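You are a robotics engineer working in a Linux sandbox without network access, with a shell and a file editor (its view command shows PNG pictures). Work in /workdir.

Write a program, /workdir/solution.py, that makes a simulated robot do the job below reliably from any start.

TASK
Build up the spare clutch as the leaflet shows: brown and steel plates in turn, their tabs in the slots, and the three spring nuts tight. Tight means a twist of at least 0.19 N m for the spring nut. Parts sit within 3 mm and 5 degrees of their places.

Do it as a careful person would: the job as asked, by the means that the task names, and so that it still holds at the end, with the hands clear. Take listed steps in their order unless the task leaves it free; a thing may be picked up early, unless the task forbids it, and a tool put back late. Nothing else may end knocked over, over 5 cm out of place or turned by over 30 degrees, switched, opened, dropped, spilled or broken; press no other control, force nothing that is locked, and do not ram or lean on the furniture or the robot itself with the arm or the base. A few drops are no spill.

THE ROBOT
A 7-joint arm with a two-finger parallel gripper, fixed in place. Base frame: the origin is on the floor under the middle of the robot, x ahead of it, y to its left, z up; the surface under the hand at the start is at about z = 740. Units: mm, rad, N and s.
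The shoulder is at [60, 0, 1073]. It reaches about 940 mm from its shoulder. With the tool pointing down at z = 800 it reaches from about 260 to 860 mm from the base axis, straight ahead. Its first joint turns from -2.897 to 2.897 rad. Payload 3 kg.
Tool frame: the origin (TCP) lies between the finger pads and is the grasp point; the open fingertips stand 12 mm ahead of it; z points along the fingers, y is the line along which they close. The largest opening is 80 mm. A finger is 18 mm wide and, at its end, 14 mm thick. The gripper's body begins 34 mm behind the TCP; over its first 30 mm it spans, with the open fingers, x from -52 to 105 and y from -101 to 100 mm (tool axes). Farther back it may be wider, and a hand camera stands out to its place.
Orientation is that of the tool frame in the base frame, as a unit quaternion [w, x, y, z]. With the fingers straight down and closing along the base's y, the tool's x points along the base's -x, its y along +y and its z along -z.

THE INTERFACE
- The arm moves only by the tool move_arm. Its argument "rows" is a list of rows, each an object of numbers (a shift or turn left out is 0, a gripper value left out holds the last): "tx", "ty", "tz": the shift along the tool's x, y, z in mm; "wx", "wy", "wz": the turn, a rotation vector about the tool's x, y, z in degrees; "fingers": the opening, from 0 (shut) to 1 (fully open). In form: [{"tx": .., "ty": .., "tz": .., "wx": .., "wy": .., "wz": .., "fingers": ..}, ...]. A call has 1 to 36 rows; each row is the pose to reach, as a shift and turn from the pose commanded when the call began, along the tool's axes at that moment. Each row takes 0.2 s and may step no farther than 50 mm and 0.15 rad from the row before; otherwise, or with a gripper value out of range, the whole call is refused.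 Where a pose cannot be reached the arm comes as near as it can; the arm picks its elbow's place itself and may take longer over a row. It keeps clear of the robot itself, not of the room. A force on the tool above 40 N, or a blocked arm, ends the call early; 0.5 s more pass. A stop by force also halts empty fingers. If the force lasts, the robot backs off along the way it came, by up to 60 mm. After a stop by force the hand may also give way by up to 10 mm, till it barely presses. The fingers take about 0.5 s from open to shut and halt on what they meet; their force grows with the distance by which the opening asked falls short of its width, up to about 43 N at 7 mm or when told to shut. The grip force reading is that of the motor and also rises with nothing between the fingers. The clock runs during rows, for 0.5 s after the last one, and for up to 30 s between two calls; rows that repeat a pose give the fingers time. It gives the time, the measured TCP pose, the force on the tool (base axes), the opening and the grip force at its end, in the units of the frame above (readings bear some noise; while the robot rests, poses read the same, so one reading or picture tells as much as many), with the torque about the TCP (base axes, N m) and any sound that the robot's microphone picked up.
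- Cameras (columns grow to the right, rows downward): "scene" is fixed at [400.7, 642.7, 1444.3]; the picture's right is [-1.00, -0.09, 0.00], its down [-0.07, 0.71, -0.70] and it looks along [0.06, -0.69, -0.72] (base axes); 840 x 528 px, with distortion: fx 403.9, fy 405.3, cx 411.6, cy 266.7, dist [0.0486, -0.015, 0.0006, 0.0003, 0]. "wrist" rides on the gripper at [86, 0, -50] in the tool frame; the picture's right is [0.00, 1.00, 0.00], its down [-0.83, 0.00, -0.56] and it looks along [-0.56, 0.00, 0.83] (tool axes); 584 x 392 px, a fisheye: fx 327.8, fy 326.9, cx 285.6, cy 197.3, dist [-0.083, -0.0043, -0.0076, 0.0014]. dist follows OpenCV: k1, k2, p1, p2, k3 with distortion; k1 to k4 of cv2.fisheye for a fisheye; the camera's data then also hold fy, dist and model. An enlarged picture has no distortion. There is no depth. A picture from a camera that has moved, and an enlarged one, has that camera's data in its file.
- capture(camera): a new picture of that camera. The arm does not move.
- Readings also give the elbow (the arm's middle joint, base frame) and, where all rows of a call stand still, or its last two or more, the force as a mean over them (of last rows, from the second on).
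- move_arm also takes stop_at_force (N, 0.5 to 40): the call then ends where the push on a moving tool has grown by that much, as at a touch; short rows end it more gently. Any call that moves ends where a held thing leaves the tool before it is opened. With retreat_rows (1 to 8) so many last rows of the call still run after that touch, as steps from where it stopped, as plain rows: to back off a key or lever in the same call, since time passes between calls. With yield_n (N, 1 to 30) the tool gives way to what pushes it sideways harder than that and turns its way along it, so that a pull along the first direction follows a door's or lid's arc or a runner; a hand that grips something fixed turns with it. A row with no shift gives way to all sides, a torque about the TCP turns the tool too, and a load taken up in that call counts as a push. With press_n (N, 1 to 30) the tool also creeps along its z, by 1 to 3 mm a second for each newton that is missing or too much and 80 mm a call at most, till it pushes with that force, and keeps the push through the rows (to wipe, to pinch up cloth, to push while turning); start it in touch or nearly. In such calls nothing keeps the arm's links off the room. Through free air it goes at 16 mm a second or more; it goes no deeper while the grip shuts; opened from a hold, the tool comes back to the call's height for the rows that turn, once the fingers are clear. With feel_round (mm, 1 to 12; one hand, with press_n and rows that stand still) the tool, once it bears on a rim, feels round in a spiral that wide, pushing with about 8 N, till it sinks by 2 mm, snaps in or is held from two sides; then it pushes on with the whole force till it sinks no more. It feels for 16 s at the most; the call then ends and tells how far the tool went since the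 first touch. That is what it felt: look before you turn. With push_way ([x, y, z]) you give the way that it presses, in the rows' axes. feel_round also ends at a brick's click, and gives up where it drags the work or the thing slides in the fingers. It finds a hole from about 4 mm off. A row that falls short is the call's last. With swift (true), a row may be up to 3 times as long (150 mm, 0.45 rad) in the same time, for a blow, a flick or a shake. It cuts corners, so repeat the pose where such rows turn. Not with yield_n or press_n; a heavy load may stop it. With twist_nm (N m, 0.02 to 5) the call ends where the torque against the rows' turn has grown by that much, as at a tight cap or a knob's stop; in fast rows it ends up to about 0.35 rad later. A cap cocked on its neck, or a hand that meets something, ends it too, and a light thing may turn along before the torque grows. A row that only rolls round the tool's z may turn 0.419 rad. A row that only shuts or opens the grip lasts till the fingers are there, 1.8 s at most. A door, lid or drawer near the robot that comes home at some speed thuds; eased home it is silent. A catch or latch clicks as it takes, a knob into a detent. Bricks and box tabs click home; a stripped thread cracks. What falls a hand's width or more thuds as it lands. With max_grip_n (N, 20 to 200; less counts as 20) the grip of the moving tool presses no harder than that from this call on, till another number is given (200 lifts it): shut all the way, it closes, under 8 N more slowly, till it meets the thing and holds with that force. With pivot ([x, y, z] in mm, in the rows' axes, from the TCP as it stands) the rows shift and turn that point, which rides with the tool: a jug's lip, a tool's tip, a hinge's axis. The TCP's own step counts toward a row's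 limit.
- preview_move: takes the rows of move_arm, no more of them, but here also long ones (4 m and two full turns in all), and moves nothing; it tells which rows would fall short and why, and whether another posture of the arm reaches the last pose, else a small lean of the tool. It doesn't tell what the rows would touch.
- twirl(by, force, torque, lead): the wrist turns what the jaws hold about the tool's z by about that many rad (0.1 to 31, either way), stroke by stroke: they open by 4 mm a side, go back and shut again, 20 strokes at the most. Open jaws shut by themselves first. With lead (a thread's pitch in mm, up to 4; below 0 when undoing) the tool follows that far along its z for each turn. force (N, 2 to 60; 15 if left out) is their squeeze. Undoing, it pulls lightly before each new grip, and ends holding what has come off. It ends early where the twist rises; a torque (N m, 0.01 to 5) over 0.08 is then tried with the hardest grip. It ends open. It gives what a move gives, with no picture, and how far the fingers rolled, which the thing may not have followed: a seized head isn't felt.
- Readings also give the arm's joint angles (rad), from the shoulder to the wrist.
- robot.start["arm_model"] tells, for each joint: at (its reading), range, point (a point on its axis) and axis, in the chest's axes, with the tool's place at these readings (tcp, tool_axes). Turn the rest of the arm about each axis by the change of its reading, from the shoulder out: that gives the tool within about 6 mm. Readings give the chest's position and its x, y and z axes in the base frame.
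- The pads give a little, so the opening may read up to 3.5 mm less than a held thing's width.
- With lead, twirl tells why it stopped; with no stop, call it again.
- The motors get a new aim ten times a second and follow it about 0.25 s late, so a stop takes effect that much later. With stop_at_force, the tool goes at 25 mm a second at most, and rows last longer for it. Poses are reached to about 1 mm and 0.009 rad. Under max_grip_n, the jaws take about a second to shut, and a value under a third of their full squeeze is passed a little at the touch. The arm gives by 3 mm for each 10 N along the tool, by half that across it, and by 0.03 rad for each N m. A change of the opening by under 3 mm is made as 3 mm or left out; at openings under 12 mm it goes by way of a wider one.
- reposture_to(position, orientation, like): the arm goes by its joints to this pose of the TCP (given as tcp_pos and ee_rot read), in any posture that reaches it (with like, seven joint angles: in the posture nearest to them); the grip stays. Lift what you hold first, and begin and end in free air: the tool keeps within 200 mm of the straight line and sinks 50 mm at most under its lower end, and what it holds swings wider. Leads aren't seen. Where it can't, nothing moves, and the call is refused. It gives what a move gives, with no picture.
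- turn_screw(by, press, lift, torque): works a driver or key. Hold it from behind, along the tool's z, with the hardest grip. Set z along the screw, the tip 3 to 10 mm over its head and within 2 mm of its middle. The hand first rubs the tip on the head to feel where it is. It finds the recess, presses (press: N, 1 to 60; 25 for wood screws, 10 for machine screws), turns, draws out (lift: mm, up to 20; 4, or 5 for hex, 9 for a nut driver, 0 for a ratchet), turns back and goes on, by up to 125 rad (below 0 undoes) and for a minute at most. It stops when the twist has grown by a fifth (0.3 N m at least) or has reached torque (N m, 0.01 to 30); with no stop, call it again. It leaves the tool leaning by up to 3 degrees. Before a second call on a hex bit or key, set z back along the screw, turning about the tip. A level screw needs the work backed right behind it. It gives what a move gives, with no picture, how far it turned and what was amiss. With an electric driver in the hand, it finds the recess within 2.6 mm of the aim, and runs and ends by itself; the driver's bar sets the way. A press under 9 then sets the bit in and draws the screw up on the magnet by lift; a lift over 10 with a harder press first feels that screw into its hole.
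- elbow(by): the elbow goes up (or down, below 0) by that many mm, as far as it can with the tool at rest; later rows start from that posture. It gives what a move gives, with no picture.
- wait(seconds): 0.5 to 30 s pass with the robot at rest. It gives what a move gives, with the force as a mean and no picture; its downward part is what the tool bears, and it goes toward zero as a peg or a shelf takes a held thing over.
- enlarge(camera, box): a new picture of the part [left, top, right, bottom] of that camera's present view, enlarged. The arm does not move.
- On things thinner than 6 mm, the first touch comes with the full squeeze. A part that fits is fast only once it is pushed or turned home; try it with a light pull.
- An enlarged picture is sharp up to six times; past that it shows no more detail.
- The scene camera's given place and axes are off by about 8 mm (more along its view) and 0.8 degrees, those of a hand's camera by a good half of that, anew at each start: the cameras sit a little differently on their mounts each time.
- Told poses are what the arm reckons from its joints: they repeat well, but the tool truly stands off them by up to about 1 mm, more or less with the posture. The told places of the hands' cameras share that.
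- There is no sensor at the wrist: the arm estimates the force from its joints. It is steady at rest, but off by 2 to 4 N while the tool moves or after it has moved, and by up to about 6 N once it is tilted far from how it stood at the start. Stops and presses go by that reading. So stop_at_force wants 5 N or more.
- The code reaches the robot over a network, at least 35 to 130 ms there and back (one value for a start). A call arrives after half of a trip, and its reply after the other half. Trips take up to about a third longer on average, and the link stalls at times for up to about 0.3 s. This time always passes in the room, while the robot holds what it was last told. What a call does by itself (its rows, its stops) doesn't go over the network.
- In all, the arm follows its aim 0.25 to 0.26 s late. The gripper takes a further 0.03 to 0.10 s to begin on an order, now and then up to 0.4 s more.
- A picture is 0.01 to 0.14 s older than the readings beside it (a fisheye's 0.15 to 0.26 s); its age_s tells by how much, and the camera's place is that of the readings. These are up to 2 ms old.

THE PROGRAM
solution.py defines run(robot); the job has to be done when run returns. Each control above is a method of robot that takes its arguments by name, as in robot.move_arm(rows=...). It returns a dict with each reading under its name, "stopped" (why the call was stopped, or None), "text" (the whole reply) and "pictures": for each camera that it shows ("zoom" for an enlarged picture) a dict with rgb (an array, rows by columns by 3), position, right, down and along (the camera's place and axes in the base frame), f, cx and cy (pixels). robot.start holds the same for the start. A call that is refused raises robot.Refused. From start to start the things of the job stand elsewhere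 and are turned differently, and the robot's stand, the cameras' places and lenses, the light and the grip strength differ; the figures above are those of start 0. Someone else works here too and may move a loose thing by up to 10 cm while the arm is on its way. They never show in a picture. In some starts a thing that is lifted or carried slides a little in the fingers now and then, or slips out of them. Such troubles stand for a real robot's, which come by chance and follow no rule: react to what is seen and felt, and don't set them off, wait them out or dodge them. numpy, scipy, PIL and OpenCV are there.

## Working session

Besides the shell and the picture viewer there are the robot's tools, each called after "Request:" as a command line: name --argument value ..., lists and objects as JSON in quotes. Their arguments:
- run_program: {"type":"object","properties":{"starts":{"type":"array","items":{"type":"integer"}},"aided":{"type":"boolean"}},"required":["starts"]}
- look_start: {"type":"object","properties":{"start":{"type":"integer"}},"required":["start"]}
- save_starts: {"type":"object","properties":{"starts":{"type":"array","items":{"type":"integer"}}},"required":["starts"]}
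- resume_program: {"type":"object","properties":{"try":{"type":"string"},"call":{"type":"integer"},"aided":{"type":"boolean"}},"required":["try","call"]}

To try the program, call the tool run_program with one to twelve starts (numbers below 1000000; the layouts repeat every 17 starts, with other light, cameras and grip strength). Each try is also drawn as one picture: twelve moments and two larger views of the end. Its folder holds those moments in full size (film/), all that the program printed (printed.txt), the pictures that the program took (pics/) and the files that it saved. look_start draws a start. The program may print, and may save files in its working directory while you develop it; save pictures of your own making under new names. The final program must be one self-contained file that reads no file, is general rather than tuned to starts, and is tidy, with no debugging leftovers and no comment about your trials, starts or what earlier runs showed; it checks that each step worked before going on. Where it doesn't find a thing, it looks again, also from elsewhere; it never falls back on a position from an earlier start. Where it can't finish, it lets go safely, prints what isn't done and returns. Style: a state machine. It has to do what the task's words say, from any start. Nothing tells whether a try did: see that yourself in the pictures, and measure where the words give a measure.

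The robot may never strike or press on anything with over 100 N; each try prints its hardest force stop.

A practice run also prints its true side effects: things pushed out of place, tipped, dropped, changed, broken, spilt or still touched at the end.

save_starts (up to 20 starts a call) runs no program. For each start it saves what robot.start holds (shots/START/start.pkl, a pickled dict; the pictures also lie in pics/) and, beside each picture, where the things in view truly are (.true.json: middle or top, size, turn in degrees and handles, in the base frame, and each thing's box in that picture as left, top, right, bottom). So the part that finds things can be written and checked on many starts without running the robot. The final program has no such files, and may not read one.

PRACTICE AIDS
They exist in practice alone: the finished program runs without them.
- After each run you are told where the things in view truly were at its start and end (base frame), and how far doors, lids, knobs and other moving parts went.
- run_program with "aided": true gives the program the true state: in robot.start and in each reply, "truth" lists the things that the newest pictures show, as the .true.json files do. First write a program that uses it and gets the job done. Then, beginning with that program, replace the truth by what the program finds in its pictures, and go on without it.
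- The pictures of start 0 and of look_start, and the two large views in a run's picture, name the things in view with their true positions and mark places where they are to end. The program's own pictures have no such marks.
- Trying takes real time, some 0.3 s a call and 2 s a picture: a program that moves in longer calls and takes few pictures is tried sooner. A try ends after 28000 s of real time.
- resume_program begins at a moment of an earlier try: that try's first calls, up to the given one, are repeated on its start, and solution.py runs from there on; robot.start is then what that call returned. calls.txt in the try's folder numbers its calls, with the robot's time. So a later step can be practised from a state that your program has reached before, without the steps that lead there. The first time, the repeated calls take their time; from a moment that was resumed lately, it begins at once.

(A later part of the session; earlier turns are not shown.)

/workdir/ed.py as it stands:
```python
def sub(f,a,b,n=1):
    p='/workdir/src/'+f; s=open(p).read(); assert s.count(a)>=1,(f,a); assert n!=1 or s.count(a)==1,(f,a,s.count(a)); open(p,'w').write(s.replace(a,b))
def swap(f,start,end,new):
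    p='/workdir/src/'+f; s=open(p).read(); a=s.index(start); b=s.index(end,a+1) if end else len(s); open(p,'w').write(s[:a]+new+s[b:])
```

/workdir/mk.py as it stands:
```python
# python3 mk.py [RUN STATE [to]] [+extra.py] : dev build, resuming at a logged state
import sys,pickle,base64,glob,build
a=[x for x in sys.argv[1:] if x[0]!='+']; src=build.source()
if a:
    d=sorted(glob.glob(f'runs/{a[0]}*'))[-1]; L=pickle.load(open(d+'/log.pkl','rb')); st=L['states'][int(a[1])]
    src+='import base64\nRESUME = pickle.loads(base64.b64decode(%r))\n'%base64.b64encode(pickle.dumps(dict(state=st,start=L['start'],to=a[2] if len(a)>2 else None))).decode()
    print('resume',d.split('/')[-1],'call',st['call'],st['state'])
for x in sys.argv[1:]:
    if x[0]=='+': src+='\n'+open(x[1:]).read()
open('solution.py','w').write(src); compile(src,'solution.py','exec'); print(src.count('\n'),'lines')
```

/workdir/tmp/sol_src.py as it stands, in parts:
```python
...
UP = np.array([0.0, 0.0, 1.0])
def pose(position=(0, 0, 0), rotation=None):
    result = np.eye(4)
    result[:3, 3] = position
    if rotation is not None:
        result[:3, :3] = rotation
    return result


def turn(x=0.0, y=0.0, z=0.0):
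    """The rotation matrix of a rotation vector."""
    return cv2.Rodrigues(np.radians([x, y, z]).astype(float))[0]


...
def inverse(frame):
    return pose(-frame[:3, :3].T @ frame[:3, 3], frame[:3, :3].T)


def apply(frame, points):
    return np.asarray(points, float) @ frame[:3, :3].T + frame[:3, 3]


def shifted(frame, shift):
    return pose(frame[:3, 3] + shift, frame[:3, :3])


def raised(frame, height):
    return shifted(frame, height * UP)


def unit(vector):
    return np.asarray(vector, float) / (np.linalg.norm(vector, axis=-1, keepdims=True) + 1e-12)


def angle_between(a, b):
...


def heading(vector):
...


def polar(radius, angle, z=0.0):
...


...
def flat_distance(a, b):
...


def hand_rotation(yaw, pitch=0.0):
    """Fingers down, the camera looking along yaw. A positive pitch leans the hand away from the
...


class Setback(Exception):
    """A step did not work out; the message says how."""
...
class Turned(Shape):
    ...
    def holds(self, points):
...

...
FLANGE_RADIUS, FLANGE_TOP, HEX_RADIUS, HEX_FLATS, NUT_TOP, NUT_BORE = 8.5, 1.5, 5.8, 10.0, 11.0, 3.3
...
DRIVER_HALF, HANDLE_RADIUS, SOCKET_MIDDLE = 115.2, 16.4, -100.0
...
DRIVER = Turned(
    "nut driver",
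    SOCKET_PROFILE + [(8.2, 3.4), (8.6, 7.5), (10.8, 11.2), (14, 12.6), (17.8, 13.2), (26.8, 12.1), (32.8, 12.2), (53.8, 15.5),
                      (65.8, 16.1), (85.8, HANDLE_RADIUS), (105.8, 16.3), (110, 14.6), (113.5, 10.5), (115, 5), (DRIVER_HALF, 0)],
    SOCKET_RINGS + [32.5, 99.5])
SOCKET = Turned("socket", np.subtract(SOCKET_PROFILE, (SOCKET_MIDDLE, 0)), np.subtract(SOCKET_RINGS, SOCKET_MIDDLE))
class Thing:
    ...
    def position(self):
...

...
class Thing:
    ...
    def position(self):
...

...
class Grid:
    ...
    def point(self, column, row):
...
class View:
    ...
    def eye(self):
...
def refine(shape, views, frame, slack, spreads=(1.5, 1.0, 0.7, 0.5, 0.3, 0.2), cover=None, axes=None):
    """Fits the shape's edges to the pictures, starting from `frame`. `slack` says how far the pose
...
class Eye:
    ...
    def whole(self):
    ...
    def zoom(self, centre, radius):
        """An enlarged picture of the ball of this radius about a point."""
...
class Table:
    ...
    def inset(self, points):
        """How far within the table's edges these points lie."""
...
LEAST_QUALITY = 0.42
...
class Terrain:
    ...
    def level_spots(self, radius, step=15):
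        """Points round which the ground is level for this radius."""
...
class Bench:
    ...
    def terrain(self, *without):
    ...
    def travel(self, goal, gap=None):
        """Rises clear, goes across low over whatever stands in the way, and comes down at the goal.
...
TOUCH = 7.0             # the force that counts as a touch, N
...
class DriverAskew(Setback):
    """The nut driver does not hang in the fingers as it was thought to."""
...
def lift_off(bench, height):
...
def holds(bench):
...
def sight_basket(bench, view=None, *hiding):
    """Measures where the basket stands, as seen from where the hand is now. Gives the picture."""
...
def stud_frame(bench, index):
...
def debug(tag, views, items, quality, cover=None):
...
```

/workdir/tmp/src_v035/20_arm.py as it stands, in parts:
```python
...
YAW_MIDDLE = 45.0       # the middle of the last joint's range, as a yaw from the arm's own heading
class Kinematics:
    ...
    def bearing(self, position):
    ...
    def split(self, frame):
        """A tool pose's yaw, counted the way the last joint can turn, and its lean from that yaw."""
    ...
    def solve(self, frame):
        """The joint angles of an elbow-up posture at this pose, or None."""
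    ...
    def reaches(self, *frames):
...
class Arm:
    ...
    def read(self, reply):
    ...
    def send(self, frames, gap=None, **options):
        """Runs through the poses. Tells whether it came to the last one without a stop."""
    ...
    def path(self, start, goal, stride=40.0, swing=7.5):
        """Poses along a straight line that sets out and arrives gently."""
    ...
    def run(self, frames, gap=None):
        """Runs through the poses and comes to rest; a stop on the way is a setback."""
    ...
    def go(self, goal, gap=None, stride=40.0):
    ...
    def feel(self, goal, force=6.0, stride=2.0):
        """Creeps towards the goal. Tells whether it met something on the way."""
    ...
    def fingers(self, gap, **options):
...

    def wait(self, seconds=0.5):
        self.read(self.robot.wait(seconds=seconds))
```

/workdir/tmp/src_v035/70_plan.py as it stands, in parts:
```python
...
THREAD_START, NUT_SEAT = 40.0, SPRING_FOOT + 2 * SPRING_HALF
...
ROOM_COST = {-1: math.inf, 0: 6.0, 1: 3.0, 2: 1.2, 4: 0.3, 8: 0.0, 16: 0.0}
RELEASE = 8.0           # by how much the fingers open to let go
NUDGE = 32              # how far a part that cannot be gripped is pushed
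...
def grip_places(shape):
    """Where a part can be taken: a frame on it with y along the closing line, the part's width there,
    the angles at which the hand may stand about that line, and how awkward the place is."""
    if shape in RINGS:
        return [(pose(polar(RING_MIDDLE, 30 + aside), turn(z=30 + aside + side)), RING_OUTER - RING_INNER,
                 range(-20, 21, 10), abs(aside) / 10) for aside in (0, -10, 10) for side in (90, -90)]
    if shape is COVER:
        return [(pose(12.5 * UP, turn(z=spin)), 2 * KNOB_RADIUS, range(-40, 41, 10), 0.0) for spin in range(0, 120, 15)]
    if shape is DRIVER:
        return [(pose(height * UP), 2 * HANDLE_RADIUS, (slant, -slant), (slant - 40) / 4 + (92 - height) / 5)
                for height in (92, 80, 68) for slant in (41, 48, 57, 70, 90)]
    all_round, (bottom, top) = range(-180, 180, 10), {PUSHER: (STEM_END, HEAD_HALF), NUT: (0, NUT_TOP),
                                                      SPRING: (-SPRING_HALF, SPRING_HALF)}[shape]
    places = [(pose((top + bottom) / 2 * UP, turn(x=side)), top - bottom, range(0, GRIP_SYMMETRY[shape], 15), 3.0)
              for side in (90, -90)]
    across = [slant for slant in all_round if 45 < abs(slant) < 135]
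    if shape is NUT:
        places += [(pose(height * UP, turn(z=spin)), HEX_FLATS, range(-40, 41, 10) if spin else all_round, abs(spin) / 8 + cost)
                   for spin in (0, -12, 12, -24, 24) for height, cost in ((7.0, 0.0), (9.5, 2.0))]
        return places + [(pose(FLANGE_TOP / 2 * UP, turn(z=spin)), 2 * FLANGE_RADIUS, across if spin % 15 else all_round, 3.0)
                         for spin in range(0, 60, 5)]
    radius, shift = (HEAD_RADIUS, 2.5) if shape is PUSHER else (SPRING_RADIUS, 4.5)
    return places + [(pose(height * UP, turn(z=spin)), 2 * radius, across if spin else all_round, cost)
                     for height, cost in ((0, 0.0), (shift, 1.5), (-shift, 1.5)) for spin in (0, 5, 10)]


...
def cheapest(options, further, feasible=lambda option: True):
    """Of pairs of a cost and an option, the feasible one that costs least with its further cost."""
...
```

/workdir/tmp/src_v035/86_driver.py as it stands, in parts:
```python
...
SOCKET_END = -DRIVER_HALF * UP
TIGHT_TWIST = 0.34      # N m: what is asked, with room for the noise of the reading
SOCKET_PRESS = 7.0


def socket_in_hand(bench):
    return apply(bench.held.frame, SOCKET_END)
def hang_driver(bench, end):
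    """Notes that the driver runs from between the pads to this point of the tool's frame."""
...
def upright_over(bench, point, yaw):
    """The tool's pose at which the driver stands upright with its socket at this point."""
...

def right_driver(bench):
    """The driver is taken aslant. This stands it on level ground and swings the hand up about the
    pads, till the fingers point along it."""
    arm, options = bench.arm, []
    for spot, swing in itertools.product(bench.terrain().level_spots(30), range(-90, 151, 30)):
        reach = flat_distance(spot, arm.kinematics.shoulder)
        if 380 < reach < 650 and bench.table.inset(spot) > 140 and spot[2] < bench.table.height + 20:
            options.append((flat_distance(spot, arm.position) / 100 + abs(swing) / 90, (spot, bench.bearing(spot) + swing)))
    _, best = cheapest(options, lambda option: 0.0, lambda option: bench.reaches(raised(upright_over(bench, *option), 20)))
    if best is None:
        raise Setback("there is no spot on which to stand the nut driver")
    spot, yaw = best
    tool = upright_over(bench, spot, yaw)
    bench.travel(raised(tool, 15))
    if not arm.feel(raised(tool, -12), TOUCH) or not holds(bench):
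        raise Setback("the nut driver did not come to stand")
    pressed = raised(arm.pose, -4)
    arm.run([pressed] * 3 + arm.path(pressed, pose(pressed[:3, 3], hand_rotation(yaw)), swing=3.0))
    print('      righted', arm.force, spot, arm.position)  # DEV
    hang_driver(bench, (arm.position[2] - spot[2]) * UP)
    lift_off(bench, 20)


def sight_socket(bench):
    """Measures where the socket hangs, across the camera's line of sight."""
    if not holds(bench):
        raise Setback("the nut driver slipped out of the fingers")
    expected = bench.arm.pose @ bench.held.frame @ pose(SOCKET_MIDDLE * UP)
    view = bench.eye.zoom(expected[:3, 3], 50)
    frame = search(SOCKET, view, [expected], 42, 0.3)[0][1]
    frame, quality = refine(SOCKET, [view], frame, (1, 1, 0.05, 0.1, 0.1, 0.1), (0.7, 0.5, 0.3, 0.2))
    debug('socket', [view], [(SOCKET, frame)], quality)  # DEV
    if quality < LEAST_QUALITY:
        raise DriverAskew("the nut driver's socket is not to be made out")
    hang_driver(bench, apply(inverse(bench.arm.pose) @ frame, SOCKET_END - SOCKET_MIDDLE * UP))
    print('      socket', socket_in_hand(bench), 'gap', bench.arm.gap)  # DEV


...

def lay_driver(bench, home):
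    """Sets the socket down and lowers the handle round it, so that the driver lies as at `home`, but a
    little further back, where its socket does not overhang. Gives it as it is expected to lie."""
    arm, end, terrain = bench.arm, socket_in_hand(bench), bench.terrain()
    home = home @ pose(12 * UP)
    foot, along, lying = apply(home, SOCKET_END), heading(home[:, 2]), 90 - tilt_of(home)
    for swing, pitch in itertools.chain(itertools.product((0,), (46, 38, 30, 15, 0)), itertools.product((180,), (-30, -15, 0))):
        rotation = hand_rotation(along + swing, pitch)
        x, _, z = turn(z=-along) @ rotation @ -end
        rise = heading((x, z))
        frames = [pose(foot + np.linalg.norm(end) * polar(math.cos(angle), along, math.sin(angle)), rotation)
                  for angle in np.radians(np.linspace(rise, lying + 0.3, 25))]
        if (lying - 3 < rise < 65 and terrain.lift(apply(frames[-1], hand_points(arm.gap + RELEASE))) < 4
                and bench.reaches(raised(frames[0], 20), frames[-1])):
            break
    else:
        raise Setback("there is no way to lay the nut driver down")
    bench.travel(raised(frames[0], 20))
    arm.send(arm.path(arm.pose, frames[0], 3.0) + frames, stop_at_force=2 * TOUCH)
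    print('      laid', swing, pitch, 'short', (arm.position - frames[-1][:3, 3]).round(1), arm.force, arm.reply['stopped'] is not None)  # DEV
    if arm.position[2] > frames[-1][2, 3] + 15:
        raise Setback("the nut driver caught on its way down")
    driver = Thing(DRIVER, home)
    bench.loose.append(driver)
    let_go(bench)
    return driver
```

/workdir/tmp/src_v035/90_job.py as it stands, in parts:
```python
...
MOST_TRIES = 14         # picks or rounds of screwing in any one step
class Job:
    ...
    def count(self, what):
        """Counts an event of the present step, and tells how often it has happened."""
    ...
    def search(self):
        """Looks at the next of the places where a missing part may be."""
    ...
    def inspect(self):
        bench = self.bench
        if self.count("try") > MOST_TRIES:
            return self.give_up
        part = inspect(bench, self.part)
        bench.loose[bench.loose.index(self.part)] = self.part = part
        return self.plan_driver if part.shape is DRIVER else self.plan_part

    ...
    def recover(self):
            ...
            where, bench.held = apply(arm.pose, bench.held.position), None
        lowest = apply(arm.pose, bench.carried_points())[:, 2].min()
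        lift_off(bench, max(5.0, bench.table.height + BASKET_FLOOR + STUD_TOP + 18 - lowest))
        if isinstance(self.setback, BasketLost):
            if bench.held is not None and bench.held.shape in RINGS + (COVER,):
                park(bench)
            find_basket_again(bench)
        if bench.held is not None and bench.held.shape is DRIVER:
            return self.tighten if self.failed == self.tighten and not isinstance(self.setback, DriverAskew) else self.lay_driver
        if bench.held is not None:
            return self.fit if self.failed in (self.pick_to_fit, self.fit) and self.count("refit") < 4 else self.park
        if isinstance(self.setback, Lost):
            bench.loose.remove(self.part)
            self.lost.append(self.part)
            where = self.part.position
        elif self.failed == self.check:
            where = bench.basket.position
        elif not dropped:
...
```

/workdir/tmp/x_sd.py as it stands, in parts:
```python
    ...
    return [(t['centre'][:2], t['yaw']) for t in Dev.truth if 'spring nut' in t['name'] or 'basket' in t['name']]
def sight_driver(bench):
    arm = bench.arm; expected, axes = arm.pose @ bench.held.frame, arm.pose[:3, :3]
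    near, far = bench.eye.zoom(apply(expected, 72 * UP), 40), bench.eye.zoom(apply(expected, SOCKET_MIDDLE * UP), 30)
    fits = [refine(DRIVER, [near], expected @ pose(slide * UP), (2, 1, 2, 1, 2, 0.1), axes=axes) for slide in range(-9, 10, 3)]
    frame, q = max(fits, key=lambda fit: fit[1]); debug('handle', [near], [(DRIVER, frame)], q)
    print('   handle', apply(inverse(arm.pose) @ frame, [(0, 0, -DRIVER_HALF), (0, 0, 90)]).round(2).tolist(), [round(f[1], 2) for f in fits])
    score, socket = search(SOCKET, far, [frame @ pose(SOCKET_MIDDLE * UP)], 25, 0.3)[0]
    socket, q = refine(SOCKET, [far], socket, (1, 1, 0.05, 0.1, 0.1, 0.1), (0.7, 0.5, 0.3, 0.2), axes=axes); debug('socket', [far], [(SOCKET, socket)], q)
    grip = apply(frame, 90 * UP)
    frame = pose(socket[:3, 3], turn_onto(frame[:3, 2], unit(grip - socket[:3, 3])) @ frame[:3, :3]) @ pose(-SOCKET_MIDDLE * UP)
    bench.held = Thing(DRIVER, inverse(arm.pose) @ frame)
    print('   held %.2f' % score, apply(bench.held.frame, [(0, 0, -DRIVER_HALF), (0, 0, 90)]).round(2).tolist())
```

```bash
cd /workdir && cp -r src tmp/src_v036 && cat ed.py && python3 - <<'E'
from ed import *
swap('src/86_driver.py','def right_driver(bench):','def lay_driver(bench, home):','''def sight_driver(bench):
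    """Measures how far the driver has swung between the pads."""
    if not holds(bench):
        raise Setback("the nut driver slipped out of the fingers")
    view, end = bench.eye.whole(), socket_in_hand(bench)

    def fit(option):
        hang_driver(bench, option)
        return refine(DRIVER, [view], view.tool @ bench.held.frame, (0.3, 0.3, 0.3, 0.1, 0.1, 0.1), (1.0, 0.7))[1]

    for swings, leans, slides in ((range(-60, 25, 3), (0,), (0, 5)), (np.arange(-2.0, 2.5), (-1.5, 0, 1.5), (-3, 0, 3))):
        end = max((turn(x=lean, y=swing) @ (end + slide * unit(end)) for swing, lean, slide in itertools.product(swings, leans, slides)), key=fit)
    quality = fit(end)
    debug('hanging', [view], [(DRIVER, view.tool @ bench.held.frame)], quality)  # DEV
    print('      hangs', end.round(1), 'swing %.1f' % heading(end[[2, 0]]), 'gap', bench.arm.gap, np.round(bench.arm.reply['joint angles'], 2))  # DEV
    if quality < 0.8 * LEAST_QUALITY:
        raise Setback("the nut driver is not to be made out in the fingers")


def standing_spot(bench):
    """A level spot on which to stand the driver, and the hand's yaw for that: with the fingers pointing
    back towards the robot, the wrist has room for the swing."""
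    arm, options = bench.arm, []
    for spot, swing in itertools.product(bench.terrain().level_spots(30), (90, 120, 150)):
        reach = flat_distance(spot, arm.kinematics.shoulder)
        if 400 < reach < 650 and bench.table.inset(spot) > 140 and spot[2] < bench.table.height + 20:
            cost = flat_distance(spot, arm.position) / 100 + abs(swing - 120) / 60 + max(0.0, 220 - bench.table.inset(spot)) / 50
            options.append((cost, (spot, bench.bearing(spot) + swing)))
    _, best = cheapest(options, lambda option: 0.0, lambda option: bench.reaches(raised(upright_over(bench, *option), 40)))
    if best is None:
        raise Setback("there is no spot on which to stand the nut driver")
    return best


def right_driver(bench):
    """The driver is taken aslant, and its weight may swing it between the pads. This stands it on level
    ground and swings the hand up about the pads, till the fingers point along it."""
    arm = bench.arm
    height = max(0.0, bench.table.height + np.linalg.norm(socket_in_hand(bench)) + 45 - arm.position[2])
    arm.go(pose(arm.position + height * UP, hand_rotation(arm.kinematics.split(arm.pose)[0])), stride=15.0)
    arm.unwind()
    sight_driver(bench)
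    for _ in range(3):
        if angle_between(socket_in_hand(bench), UP) < MOST_SWING:
            return
        spot, yaw = standing_spot(bench)
        bench.travel(raised(upright_over(bench, spot, yaw), 30))
        sight_driver(bench)
        tool = upright_over(bench, spot, yaw)
        arm.go(raised(tool, 15))
        if not arm.feel(raised(tool, -15), TOUCH) or not holds(bench):
            raise Setback("the nut driver did not come to stand")
        pressed = raised(arm.pose, -5)
        arm.run([pressed] * 3 + arm.path(pressed, pose(pressed[:3, 3], hand_rotation(yaw)), swing=3.0))
        print('      righted', arm.force, spot, arm.position)  # DEV
        hang_driver(bench, (arm.position[2] - spot[2]) * UP)
        lift_off(bench, 20)
        sight_driver(bench)
    raise Setback("the nut driver does not come into line with the fingers")


def sight_socket(bench):
    """Measures where the socket hangs, across the camera's line of sight."""
    if not holds(bench):
        raise Setback("the nut driver slipped out of the fingers")
    tool, middle = bench.arm.pose, pose(SOCKET_MIDDLE * UP)
    view = bench.eye.zoom(apply(tool @ bench.held.frame, middle[:3, 3]), 45)
    for reach in (30, 2):
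        frame = search(SOCKET, view, [tool @ bench.held.frame @ middle], reach, 0.3)[0][1]
        frame, quality = refine(SOCKET, [view], frame, (1, 1, 0.05, 0.1, 0.1, 0.1), (0.7, 0.5, 0.3, 0.2))
        hang_driver(bench, apply(inverse(tool) @ frame @ inverse(middle), SOCKET_END))
    debug('socket', [view], [(SOCKET, frame)], quality)  # DEV
    print('      socket', socket_in_hand(bench), 'gap', bench.arm.gap)  # DEV
    if quality < 0.5:
        raise DriverAskew("the nut driver's socket is not to be made out")


def nut_top(bench, index):
    return apply(stud_frame(bench, index), (NUT_SEAT + NUT_TOP) * UP)


def way_to(bench, point):
    """From the socket's end to this point."""
    return point - apply(bench.arm.pose, socket_in_hand(bench))


def roll_driver(bench, angle, aim, **options):
    """Turns the driver a little about its own axis, clockwise, and keeps its socket in line with the
    point aimed at. Gives the twist that the arm then feels."""
    arm, hold, stray = bench.arm, bench.held.frame, way_to(bench, aim) * (1, 1, 0)
    arm.send([shifted(arm.pose @ hold @ pose(rotation=turn(z=-angle * share)) @ inverse(hold), 0.6 * stray)
              for share in (0.5, 1, 1)], **options)
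    if not holds(bench):
        raise Setback("the nut driver slipped out of the fingers")
    return arm.reply["torque"][2]


def set_socket(bench, index, aside):
    """Brings the socket down on a nut, this far aside of where it is seen, and turns it till it sinks
    over the flats. Gives the twist that the arm reads while the driver turns freely."""
    arm, aim = bench.arm, nut_top(bench, index)
    bench.travel(upright_over(bench, aim + 20 * UP, bench.bearing(aim) + YAW_MIDDLE + 100))
    sight_socket(bench)
    sight_basket(bench)
    aim = nut_top(bench, index) + aside
    idle = np.mean([roll_driver(bench, 3.0, aim) for _ in range(6)])
    for height in (10, 3, 3, 3, 3):
        arm.go(shifted(arm.pose, way_to(bench, aim + height * UP)), stride=6.0)
        if not arm.feel(shifted(arm.pose, way_to(bench, aim - 14 * UP)), TOUCH):
            raise DriverAskew("the socket missed the nut")
        x, y, depth = way_to(bench, aim)
        print('      touch idle %.2f' % idle, way_to(bench, aim).round(2))  # DEV
        if depth < -0.9:
            # An early touch: the driver has slid down in the fingers.
            hang_driver(bench, socket_in_hand(bench) - depth * unit(socket_in_hand(bench)))
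            sight_socket(bench)
        elif depth > SUNK or math.hypot(x, y) < 0.8:
            break
    depths = [way_to(bench, aim)[2]] * 2
    while len(depths) < 26:
        sinking = depths[-1] > min(depths[-2] + 1.0, SUNK)
        roll_driver(bench, 0.0 if sinking else 5.0, aim, press_n=SOCKET_PRESS)
        depths.append(way_to(bench, aim)[2])
        if min(depths[-2:]) > SUNK:
            print('      sunk', np.round(depths[2:], 1))  # DEV
            return idle
    raise Setback("the socket does not sink over the nut")


def drive(bench, index, idle):
    """Turns the nut on in small steps. Tells whether the twist rose enough."""
    twists, aim = [], nut_top(bench, index)
    for _ in range(25):
        twists.append(roll_driver(bench, 4.0, aim) - idle)
        if len(twists) > 2 and np.mean(twists[-3:]) > TIGHT_TWIST:
            break
    print('      twists', np.round(twists, 2), 'gap', bench.arm.gap)  # DEV
    roll_driver(bench, -4.0, aim)
    bench.arm.go(raised(bench.arm.pose, 25), stride=4.0)
    return np.mean(twists[-3:]) > TIGHT_TWIST


''')
sub('src/86_driver.py','SOCKET_PRESS = 7.0\n','SOCKET_PRESS = 7.0\nSUNK = 6.0              # how far the socket is at least over a nut that it turns\nMOST_SWING = 12.0       # how far the driver may stand from the line of the fingers\n')
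sub('src/20_arm.py','''    def wait(self, seconds=0.5):''','''    def unwind(self):
        """Brings the elbow back over the arm's line if it has swung far aside. The tool has to be in free air."""
        joints = self.kinematics.solve(self.pose)
        if abs(self.reply["joint angles"][2]) > 1.2 and joints is not None:
            x, y, z, w = Rotation.from_matrix(self.pose[:3, :3]).as_quat().tolist()
            with contextlib.suppress(self.robot.Refused):
                self.read(self.robot.reposture_to(position=self.position.tolist(), orientation=[w, x, y, z], like=joints.tolist()))

    def wait(self, seconds=0.5):''')
sub('src/70_plan.py','return [(pose(height * UP), 2 * HANDLE_RADIUS, (slant, -slant)','return [(pose(height * UP), HANDLE_WIDTH, (slant, -slant)')
sub('src/70_plan.py','RELEASE = 8.0 ','HANDLE_WIDTH = 31.8     # between that across the handle\'s flats and that across its corners\nRELEASE = 8.0 ')
sub('src/90_job.py','''        if self.count("try") > MOST_TRIES:
            return self.give_up
        self.tight += int(drive(self.bench, set_socket(self.bench, self.tight)))
''','''        bench, attempt = self.bench, self.count("socket")
        if attempt > MOST_TRIES:
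            return self.give_up
        idle = set_socket(bench, self.tight, polar(0.6 * (attempt > 2), 137 * attempt))
        self.tight += int(drive(bench, self.tight, idle))
''')
sub('src/90_job.py','''            return self.tighten if self.failed == self.tighten and not isinstance(self.setback, DriverAskew) else self.lay_driver
''','''            if self.failed != self.tighten:
                return self.lay_driver
            return self.right_driver if isinstance(self.setback, DriverAskew) else self.tighten
''')
E
python3 mk.py 036_start49 123 && python3 names.py | grep -v "unused local"; grep -n "plan_driver" runs/036_start35/printed.txt runs/036_start43/printed.txt
```

```text
def sub(f,a,b,n=1):
    p='/workdir/src/'+f; s=open(p).read(); assert s.count(a)>=1,(f,a); assert n!=1 or s.count(a)==1,(f,a,s.count(a)); open(p,'w').write(s.replace(a,b))
def swap(f,start,end,new):
    p='/workdir/src/'+f; s=open(p).read(); a=s.index(start); b=s.index(end,a+1) if end else len(s); open(p,'w').write(s[:a]+new+s[b:])
resume 036_start49 call 599 plan_driver
2618 lines
unused globals: ['BOSS_RADIUS', 'THREAD_START', '_', 'os']
attr? x [955]
attr? vertices [1190]
attr? as_rotvec [33]
attr? query [1803]
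attr? __name__ [2603, 2601, 2603]
attr? b64decode [2618]
attr? as_matrix [641, 174, 119]
attr? enlarge [901]
attr? Counter [1526, 1526, 2301]
attr? suppress [2032, 2539]
attr? move_arm [222, 192, 227]
attr? capture [893]
unused attrs/methods: ['axis']
runs/036_start35/printed.txt:440:[153] plan_driver step 13 call 685 t 1510 cpu 162
runs/036_start43/printed.txt:340:[119] plan_driver step 13 call 588 t 1324 cpu 143Traceback (most recent call last):
  File "<stdin>", line 2, in <module>
  File "/workdir/ed.py", line 4, in swap
    p='/workdir/src/'+f; s=open(p).read(); a=s.index(start); b=s.index(end,a+1) if end else len(s); open(p,'w').write(s[:a]+new+s[b:])
                           ~~~~^^^
FileNotFoundError: [Errno 2] No such file or directory: '/workdir/src/src/86_driver.py'
```

```bash
cd /workdir && sed -i "s#p='/workdir/src/'+f#p='/workdir/src/'+f.split('/')[-1]#" ed.py && python3 - <<'E'
from ed import *
swap('86_driver.py','def right_driver(bench):','def lay_driver(bench, home):','''def sight_driver(bench):
    """Measures how far the driver has swung between the pads."""
    if not holds(bench):
        raise Setback("the nut driver slipped out of the fingers")
    view, end = bench.eye.whole(), socket_in_hand(bench)

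    def fit(option):
        hang_driver(bench, option)
        return refine(DRIVER, [view], view.tool @ bench.held.frame, (0.3, 0.3, 0.3, 0.1, 0.1, 0.1), (1.0, 0.7))[1]

    for swings, leans, slides in ((range(-60, 25, 3), (0,), (0, 5)), (range(-2, 3), (-1.5, 0, 1.5), (-3, 0, 3))):
        end = max((turn(x=lean, y=swing) @ (end + slide * unit(end))
                   for swing, lean, slide in itertools.product(swings, leans, slides)), key=fit)
    quality = fit(end)
    debug('hanging', [view], [(DRIVER, view.tool @ bench.held.frame)], quality)  # DEV
    print('      hangs', end.round(1), 'swing %.1f' % heading(end[[2, 0]]), 'gap', bench.arm.gap, np.round(bench.arm.reply['joint angles'], 2))  # DEV
    if quality < 0.8 * LEAST_QUALITY:
        raise Setback("the nut driver is not to be made out in the fingers")


def standing_spot(bench):
    """A level spot on which to stand the driver, and the hand's yaw for that: with the fingers pointing
    back towards the robot, the wrist has room for the swing."""
    arm, options = bench.arm, []
    for spot, swing in itertools.product(bench.terrain().level_spots(30), (90, 120, 150)):
        reach, inset = flat_distance(spot, arm.kinematics.shoulder), bench.table.inset(spot)
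        if 400 < reach < 650 and inset > 140 and spot[2] < bench.table.height + 20:
            cost = flat_distance(spot, arm.position) / 100 + abs(swing - 120) / 60 + max(0.0, 220 - inset) / 50
            options.append((cost, (spot, bench.bearing(spot) + swing)))
    _, best = cheapest(options, lambda option: 0.0, lambda option: bench.reaches(raised(upright_over(bench, *option), 30)))
    if best is None:
        raise Setback("there is no spot on which to stand the nut driver")
    return best


def right_driver(bench):
    """The driver is taken aslant, and its weight may swing it between the pads. This stands it on level
    ground and swings the hand up about the pads, till the fingers point along it."""
    arm = bench.arm
    height = max(0.0, bench.table.height + np.linalg.norm(socket_in_hand(bench)) + 45 - arm.position[2])
    arm.go(pose(arm.position + height * UP, hand_rotation(arm.kinematics.split(arm.pose)[0])), stride=15.0)
    arm.unwind()
    sight_driver(bench)
    for _ in range(3):
        if angle_between(socket_in_hand(bench), UP) < MOST_SWING:
            return
        spot, yaw = standing_spot(bench)
        bench.travel(raised(upright_over(bench, spot, yaw), 30))
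        sight_driver(bench)
        tool = upright_over(bench, spot, yaw)
        arm.go(raised(tool, 15))
        if not arm.feel(raised(tool, -15), TOUCH) or not holds(bench):
            raise Setback("the nut driver did not come to stand")
        pressed = raised(arm.pose, -5)
        arm.run([pressed] * 3 + arm.path(pressed, pose(pressed[:3, 3], hand_rotation(yaw)), swing=3.0))
        print('      righted', arm.force, spot, arm.position)  # DEV
        hang_driver(bench, (arm.position[2] - spot[2]) * UP)
        lift_off(bench, 20)
        sight_driver(bench)
    raise Setback("the nut driver does not come into line with the fingers")


def sight_socket(bench):
    """Measures where the socket hangs, across the camera's line of sight."""
    if not holds(bench):
        raise Setback("the nut driver slipped out of the fingers")
    tool, middle = bench.arm.pose, pose(SOCKET_MIDDLE * UP)
    view = bench.eye.zoom(apply(tool @ bench.held.frame, middle[:3, 3]), 45)
    for reach in (30, 2):
        frame = search(SOCKET, view, [tool @ bench.held.frame @ middle], reach, 0.3)[0][1]
        frame, quality = refine(SOCKET, [view], frame, (1, 1, 0.05, 0.1, 0.1, 0.1), (0.7, 0.5, 0.3, 0.2))
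        hang_driver(bench, apply(inverse(tool) @ frame @ inverse(middle), SOCKET_END))
    debug('socket', [view], [(SOCKET, frame)], quality)  # DEV
    print('      socket', socket_in_hand(bench), 'gap', bench.arm.gap)  # DEV
    if quality < 0.5:
        raise DriverAskew("the nut driver's socket is not to be made out")


def nut_top(bench, index):
    return apply(stud_frame(bench, index), (NUT_SEAT + NUT_TOP) * UP)


def way_to(bench, point):
    """From the socket's end to this point."""
    return point - apply(bench.arm.pose, socket_in_hand(bench))


def roll_driver(bench, angle, aim, **options):
    """Turns the driver a little about its own axis, clockwise, and keeps its socket in line with the
    point aimed at. Gives the twist that the arm then feels."""
    arm, hold, stray = bench.arm, bench.held.frame, way_to(bench, aim) * (1, 1, 0)
    arm.send([shifted(arm.pose @ hold @ pose(rotation=turn(z=-angle * share)) @ inverse(hold), 0.6 * stray)
              for share in (0.5, 1, 1)], **options)
    if not holds(bench):
        raise Setback("the nut driver slipped out of the fingers")
    return arm.reply["torque"][2]


def set_socket(bench, index, aside):
    """Brings the socket down on a nut, this far aside of where it is seen, and turns it till it sinks
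    over the flats. Gives the twist that the arm reads while the driver turns freely."""
    arm, aim = bench.arm, nut_top(bench, index)
    bench.travel(upright_over(bench, aim + 20 * UP, bench.bearing(aim) + YAW_MIDDLE + 100))
    sight_socket(bench)
    sight_basket(bench)
    aim = nut_top(bench, index) + aside
    idle = np.mean([roll_driver(bench, 3.0, aim) for _ in range(6)])
    for height in (10, 3, 3, 3, 3):
        arm.go(shifted(arm.pose, way_to(bench, aim + height * UP)), stride=6.0)
        if not arm.feel(shifted(arm.pose, way_to(bench, aim - 14 * UP)), TOUCH):
            raise DriverAskew("the socket missed the nut")
        x, y, depth = way_to(bench, aim)
        print('      touch idle %.2f' % idle, way_to(bench, aim).round(2))  # DEV
        if depth < -0.9:
            # An early touch: the driver has slid down in the fingers.
            hang_driver(bench, socket_in_hand(bench) - depth * unit(socket_in_hand(bench)))
            sight_socket(bench)
        elif depth > SUNK or math.hypot(x, y) < 0.8:
            break
    depths = [way_to(bench, aim)[2]] * 2
    while len(depths) < 26:
        sinking = depths[-1] > min(depths[-2] + 1.0, SUNK)
        roll_driver(bench, 0.0 if sinking else 5.0, aim, press_n=SOCKET_PRESS)
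        depths.append(way_to(bench, aim)[2])
        if min(depths[-2:]) > SUNK:
            print('      sunk', np.round(depths[2:], 1))  # DEV
            return idle
    raise Setback("the socket does not sink over the nut")


def drive(bench, index, idle):
    """Turns the nut on in small steps. Tells whether the twist rose enough."""
    twists, aim = [], nut_top(bench, index)
    for _ in range(25):
        twists.append(roll_driver(bench, 4.0, aim) - idle)
        if len(twists) > 2 and np.mean(twists[-3:]) > TIGHT_TWIST:
            break
    print('      twists', np.round(twists, 2), 'gap', bench.arm.gap)  # DEV
    roll_driver(bench, -4.0, aim)
    bench.arm.go(raised(bench.arm.pose, 25), stride=4.0)
    return np.mean(twists[-3:]) > TIGHT_TWIST


''')
sub('86_driver.py','SOCKET_PRESS = 7.0\n','SOCKET_PRESS = 7.0\nSUNK = 6.0              # how far the socket is at least over a nut that it turns\nMOST_SWING = 12.0       # how far the driver may stand from the line of the fingers\n')
sub('20_arm.py','''    def wait(self, seconds=0.5):''','''    def unwind(self):
        """Brings the elbow back over the arm's line if it has swung far aside. The tool has to be in free air."""
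        joints = self.kinematics.solve(self.pose)
        if abs(self.reply["joint angles"][2]) > 1.2 and joints is not None:
            x, y, z, w = Rotation.from_matrix(self.pose[:3, :3]).as_quat().tolist()
            with contextlib.suppress(self.robot.Refused):
                self.read(self.robot.reposture_to(position=self.position.tolist(), orientation=[w, x, y, z], like=joints.tolist()))

    def wait(self, seconds=0.5):''')
sub('70_plan.py','return [(pose(height * UP), 2 * HANDLE_RADIUS, (slant, -slant)','return [(pose(height * UP), HANDLE_WIDTH, (slant, -slant)')
sub('70_plan.py','RELEASE = 8.0 ','HANDLE_WIDTH = 31.8     # between that across the handle\'s flats and that across its corners\nRELEASE = 8.0 ')
sub('90_job.py','''        if self.count("try") > MOST_TRIES:
            return self.give_up
        self.tight += int(drive(self.bench, set_socket(self.bench, self.tight)))
''','''        bench, attempt = self.bench, self.count("socket")
        if attempt > MOST_TRIES:
            return self.give_up
        idle = set_socket(bench, self.tight, polar(0.6 * (attempt > 2), 137 * attempt))
        self.tight += int(drive(bench, self.tight, idle))
''')
sub('90_job.py','''            return self.tighten if self.failed == self.tighten and not isinstance(self.setback, DriverAskew) else self.lay_driver
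''','''            if self.failed != self.tighten:
                return self.lay_driver
            return self.right_driver if isinstance(self.setback, DriverAskew) else self.tighten
''')
E
python3 mk.py 036_start49 123 && python3 names.py | grep -v "unused local\|attr?"
```

```text
resume 036_start49 call 599 plan_driver
2675 lines
unused globals: ['BOSS_RADIUS', 'THREAD_START', '_', 'os']
unused attrs/methods: ['axis']
```

Request:
resume_program --try "036_start49" --call 599 --aided true

```text
start 49: the program ran to its end; ended at 1659 s after 176 calls; force stops 0; side effects: none; picture: runs/037_start49/film.png
truly, at the start (base frame, mm): clutch basket middle [534.0, 481.0, 785.0], turned -42.0 degrees; brown friction plate middle [252.0, 513.0, 758.0], turned -49.0 degrees; steel clutch plate middle [156.0, 624.0, 758.0], turned -49.0 degrees; brown friction plate middle [267.0, 719.0, 758.0], turned -49.0 degrees; steel clutch plate middle [362.0, 608.0, 758.0], turned -49.0 degrees; brown friction plate middle [809.0, 230.0, 758.0], turned -51.0 degrees; clutch pusher middle [814.0, 292.0, 756.0], turned -136.0 degrees; pressure plate middle [717.0, 345.0, 767.0], turned -51.0 degrees; red clutch spring middle [630.0, 301.0, 758.0], turned -51.0 degrees; red clutch spring middle [540.0, 260.0, 758.0], turned 72.0 degrees; red clutch spring middle [858.0, 318.0, 747.0], turned 131.0 degrees; spring nut middle [679.0, 273.0, 754.0], turned -37.0 degrees; spring nut middle [651.0, 408.0, 747.0], turned 82.0 degrees; spring nut middle [597.0, 264.0, 754.0], turned 17.0 degrees; clutch plate board middle [259.0, 616.0, 748.0], turned -49.0 degrees
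truly, at the end (base frame, mm): clutch basket middle [534.0, 481.0, 785.0], turned -42.0 degrees; brown friction plate middle [534.0, 480.0, 795.0], turned 78.0 degrees; pressure plate middle [534.0, 481.0, 806.0], turned -42.0 degrees; red clutch spring middle [512.0, 485.0, 809.0], turned 159.0 degrees; red clutch spring middle [541.0, 460.0, 809.0], turned 130.0 degrees; red clutch spring middle [549.0, 497.0, 809.0], turned -130.0 degrees; spring nut middle [548.0, 497.0, 823.0], turned -24.0 degrees; spring nut middle [512.0, 485.0, 823.0], turned -105.0 degrees; spring nut middle [541.0, 460.0, 823.0], turned -55.0 degrees; yellow nut driver middle [625.0, 155.0, 764.0], turned -52.0 degrees; clutch spring board middle [704.0, 242.0, 750.0], turned -51.0 degrees
-178.0
      hangs [-13.7  -1.6 212. ] swing -3.7 gap 31.8 [ 1.3   0.44 -0.66  1.57  0.28  1.22 -2.7 ]
[10] tighten step 13 call 660 t 1479 cpu 9
    #10 socket socket v10 q 0.49 [540.3 460.8 864.6] tilt 0.1 yaw 8.8 
      socket [-13.71  -1.63 212.  ] gap 31.8
Setback: the nut driver's socket is not to be made out.
[11] recover step 13 call 662 t 1482 cpu 9
[12] right_driver step 13 call 664 t 1485 cpu 9
    #11 hanging nut driver v11 q 0.73 [534.6 459.6 969.9] tilt 3.5 yaw 9.0 err [-6.4 -0.4 -7.1] tilt 92 yaw 179.0
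      hangs [-13.7  -1.6 212. ] swing -3.7 gap 31.8 [ 1.3   0.44 -0.65  1.58  0.27  1.21 -2.7 ]
[13] tighten step 13 call 666 t 1487 cpu 10
    #12 socket socket v12 q 0.50 [539.2 460.1 864. ] tilt 0.4 yaw 8.5 
      socket [-13.7   -1.65 212.  ] gap 31.8
    #13 basket basket v13 q 0.78 [534.  481.5 784.3] tilt 0.0 yaw 138.1 err [0.  0.5 0.3] tilt 0 yaw -42.0
      touch idle -0.03 [-0.28  0.64  8.64]
      sunk [8.6]
      twists [-0.08 -0.01  0.03 -0.14 -0.14  0.1   0.12 -0.05 -0.15  0.03 -0.09 -0.01  0.33  0.03  0.02  0.17  0.31  0.44  0.26  0.57] gap 31.8
[14] tighten step 13 call 700 t 1531 cpu 11
    #14 socket socket v14 q 0.50 [547.2 496.9 864. ] tilt 0.6 yaw 10.7 
      socket [-15.91  -1.17 211.86] gap 31.8
    #15 basket basket v15 q 0.80 [534.3 481.1 783.8] tilt 0.0 yaw 138.2 err [ 0.3  0.1 -0.2] tilt 0 yaw -42.0
      touch idle -0.05 [0.24 0.35 8.3 ]
      sunk [8.3]
      twists [ 0.22 -0.02  0.    0.22 -0.02  0.   -0.06  0.05  0.08 -0.12  0.06  0.14  0.2  -0.09  0.08 -0.04  0.06  0.12 -0.11  0.14  0.05  0.2   0.05  0.24  0.3 ] gap 31.8
[15] tighten step 13 call 739 t 1582 cpu 12
    #16 socket socket v16 q 0.63 [548.1 495.9 863.6] tilt 0.5 yaw 10.6 
      socket [-18.07  -0.46 211.69] gap 31.5
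    #17 basket basket v17 q 0.78 [533.5 481.4 784.1] tilt 0.1 yaw 138.2 err [-0.5  0.4  0.1] tilt 0 yaw -42.0
      touch idle -0.04 [-0.26  0.43  6.26]
      sunk [6.4]
      twists [ 0.1   0.15  0.05 -0.07 -0.02 -0.11 -0.01  0.11  0.06  0.18  0.29  0.41  0.55] gap 31.5
[16] lay_driver step 13 call 766 t 1621 cpu 13
      laid 0 46 short [ 0.2 -0.7  0.1] [0.3 0.2 1.8] False
[17] inspect step 13 call 770 t 1638 cpu 13
    #18 inspect nut driver v19 q 0.68 [624.6 156.1 761.3] tilt 87.9 yaw 36.0 err [-0.4  1.  -2.7] tilt 0 yaw -52.0
[18] plan_driver step 13 call 774 t 1650 cpu 20
      driver off 16.2 askew 0.6
[19] finish step 13 call 774 t 1650 cpu 20
The clutch is built and its three nuts are tight; the nut driver is back in its place.
```

```bash
cd /workdir && head -48 runs/037_start49/printed.txt | cut -c1-200; python3 show.py 037_start49 4 400 1 2 3 4 5 10 14 16 >/dev/null
```

```text
[0] plan_driver step 13 call 600 t 1386 cpu 3
[1] pick_driver step 13 call 600 t 1386 cpu 4
    #0 pregrasp nut driver v0 q 0.80 [632.9 142.1 761.6] tilt 87.6 yaw 36.5 err [-0.1  1.1 -2.4] tilt 0 yaw -51.0
   grip nut driver gap 33.2 of 31.8 slant 41 tilt 47 short 0.4
[2] right_driver step 13 call 606 t 1398 cpu 4
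    #1 hanging nut driver v1 q 0.88 [613.3 166.6 928. ] tilt 43.2 yaw -52.3 err [-1.7  1.6  4. ] tilt 47 yaw -52.0
      hangs [139.6  -0.8 149.4] swing 43.1 gap 33.2 [ 1.2   0.18 -0.83  2.12  0.17  0.91 -1.95]
    #2 hanging nut driver v2 q 0.90 [665.7 176.8 893.7] tilt 0.1 yaw -43.6 err [ 1.7 -1.2  3.7] tilt 91 yaw 109.0
      hangs [139.6  -0.8 149.4] swing 43.1 gap 33.2 [ 0.5   0.73 -0.57  1.36  0.84  1.79 -2.53]
      righted [0.07 0.33 3.35] [665.45 176.65 748.98] [666.  177.3 953.4]
    #3 hanging nut driver v3 q 0.67 [662.5 180.  874. ] tilt 2.7 yaw -43.8 err [-4.5  5.  -7. ] tilt 91 yaw 143.0
      hangs [-11.1   0.  212.1] swing -3.0 gap 31.8 [ 1.05  0.51 -0.87  1.84  0.46  1.   -2.38]
[3] tighten step 13 call 615 t 1418 cpu 6
    #4 socket socket v4 q 0.51 [511.8 484.9 864.4] tilt 0.1 yaw 12.2 
      socket [-10.68  -0.45 212.15] gap 31.8
    #5 basket basket v5 q 0.82 [533.8 481.3 784.1] tilt 0.1 yaw 138.3 err [-0.2  0.3  0.1] tilt 0 yaw -42.0
      touch idle 0.04 [-0.18  0.36  8.34]
      sunk [8.3]
      twists [-0.05  0.04 -0.02 -0.12  0.17  0.03  0.    0.02 -0.04  0.12  0.16  0.09  0.25  0.17  0.27  0.21  0.23  0.37  0.47] gap 31.8
[4] tighten step 13 call 648 t 1464 cpu 7
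    #6 socket socket v6 q 0.49 [536.6 461.  864.4] tilt 1.0 yaw 9.0 
      socket [-13.71  -1.62 212.01] gap 31.8
Setback: the nut driver's socket is not to be made out.
[5] recover step 13 call 650 t 1468 cpu 8
[6] right_driver step 13 call 652 t 1471 cpu 8
    #7 hanging nut driver v7 q 0.71 [535.3 460.5 969.5] tilt 3.3 yaw 8.9 err [-5.7 -0.5 -7.5] tilt 91 yaw -172.0
      hangs [-13.7  -1.6 212. ] swing -3.7 gap 31.8 [ 1.31  0.44 -0.67  1.58  0.28  1.22 -2.7 ]
[7] tighten step 13 call 654 t 1472 cpu 8
    #8 socket socket v8 q 0.48 [539.  460.7 864.2] tilt 0.3 yaw 8.9 
      socket [-13.7   -1.64 212.  ] gap 31.8
Setback: the nut driver's socket is not to be made out.
[8] recover step 13 call 656 t 1475 cpu 8
[9] right_driver step 13 call 658 t 1478 cpu 8
    #9 hanging nut driver v9 q 0.71 [533.6 460.3 969. ] tilt 4.0 yaw 9.0 err [-6.4 -0.7 -7. ] tilt 92 yaw -178.0
      hangs [-13.7  -1.6 212. ] swing -3.7 gap 31.8 [ 1.3   0.44 -0.66  1.57  0.28  1.22 -2.7 ]
[10] tighten step 13 call 660 t 1479 cpu 9
    #10 socket socket v10 q 0.49 [540.3 460.8 864.6] tilt 0.1 yaw 8.8 
      socket [-13.71  -1.63 212.  ] gap 31.8
Setback: the nut driver's socket is not to be made out.
[11] recover step 13 call 662 t 1482 cpu 9
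[12] right_driver step 13 call 664 t 1485 cpu 9
    #11 hanging nut driver v11 q 0.73 [534.6 459.6 969.9] tilt 3.5 yaw 9.0 err [-6.4 -0.4 -7.1] tilt 92 yaw 179.0
      hangs [-13.7  -1.6 212. ] swing -3.7 gap 31.8 [ 1.3   0.44 -0.65  1.58  0.27  1.21 -2.7 ]
[13] tighten step 13 call 666 t 1487 cpu 10
    #12 socket socket v12 q 0.50 [539.2 460.1 864. ] tilt 0.4 yaw 8.5 
      socket [-13.7   -1.65 212.  ] gap 31.8
    #13 basket basket v13 q 0.78 [534.  481.5 784.3] tilt 0.0 yaw 138.1 err [0.  0.5 0.3] tilt 0 yaw -42.0
      touch idle -0.03 [-0.28  0.64  8.64]
```

View /workdir/tmp/m.png

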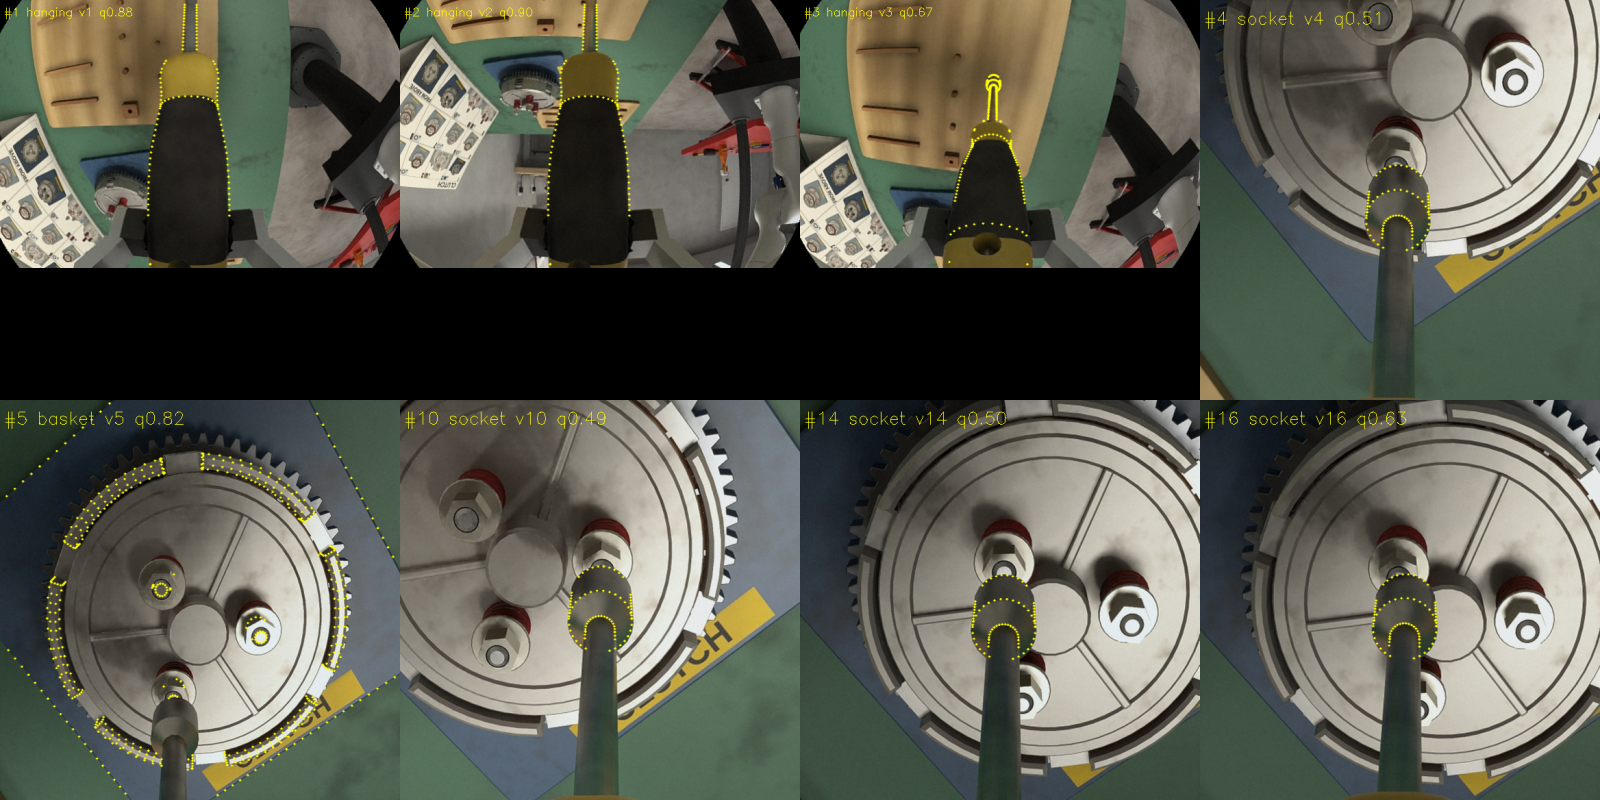

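```bash
cd /workdir && python3 - <<'E'
from ed import *
sub('86_driver.py','''    view, end = bench.eye.whole(), socket_in_hand(bench)

    def fit(option):''','''    view, end = bench.eye.whole(), socket_in_hand(bench)
    length = np.linalg.norm(end)

    def fit(option):''')
sub('86_driver.py','''    quality = fit(end)
''','''    quality = fit(end)
    hang_driver(bench, length * unit(end))
''')
sub('86_driver.py','for reach in (30, 2):','for reach in (20, 2):')
sub('86_driver.py','if quality < 0.5:','if quality < LEAST_QUALITY:')
E
python3 mk.py 036_start35 153 && python3 names.py | grep -v "unused local\|attr?"
```

```text
resume 036_start35 call 685 plan_driver
2677 lines
unused globals: ['BOSS_RADIUS', 'THREAD_START', '_', 'os']
unused attrs/methods: ['axis']
```

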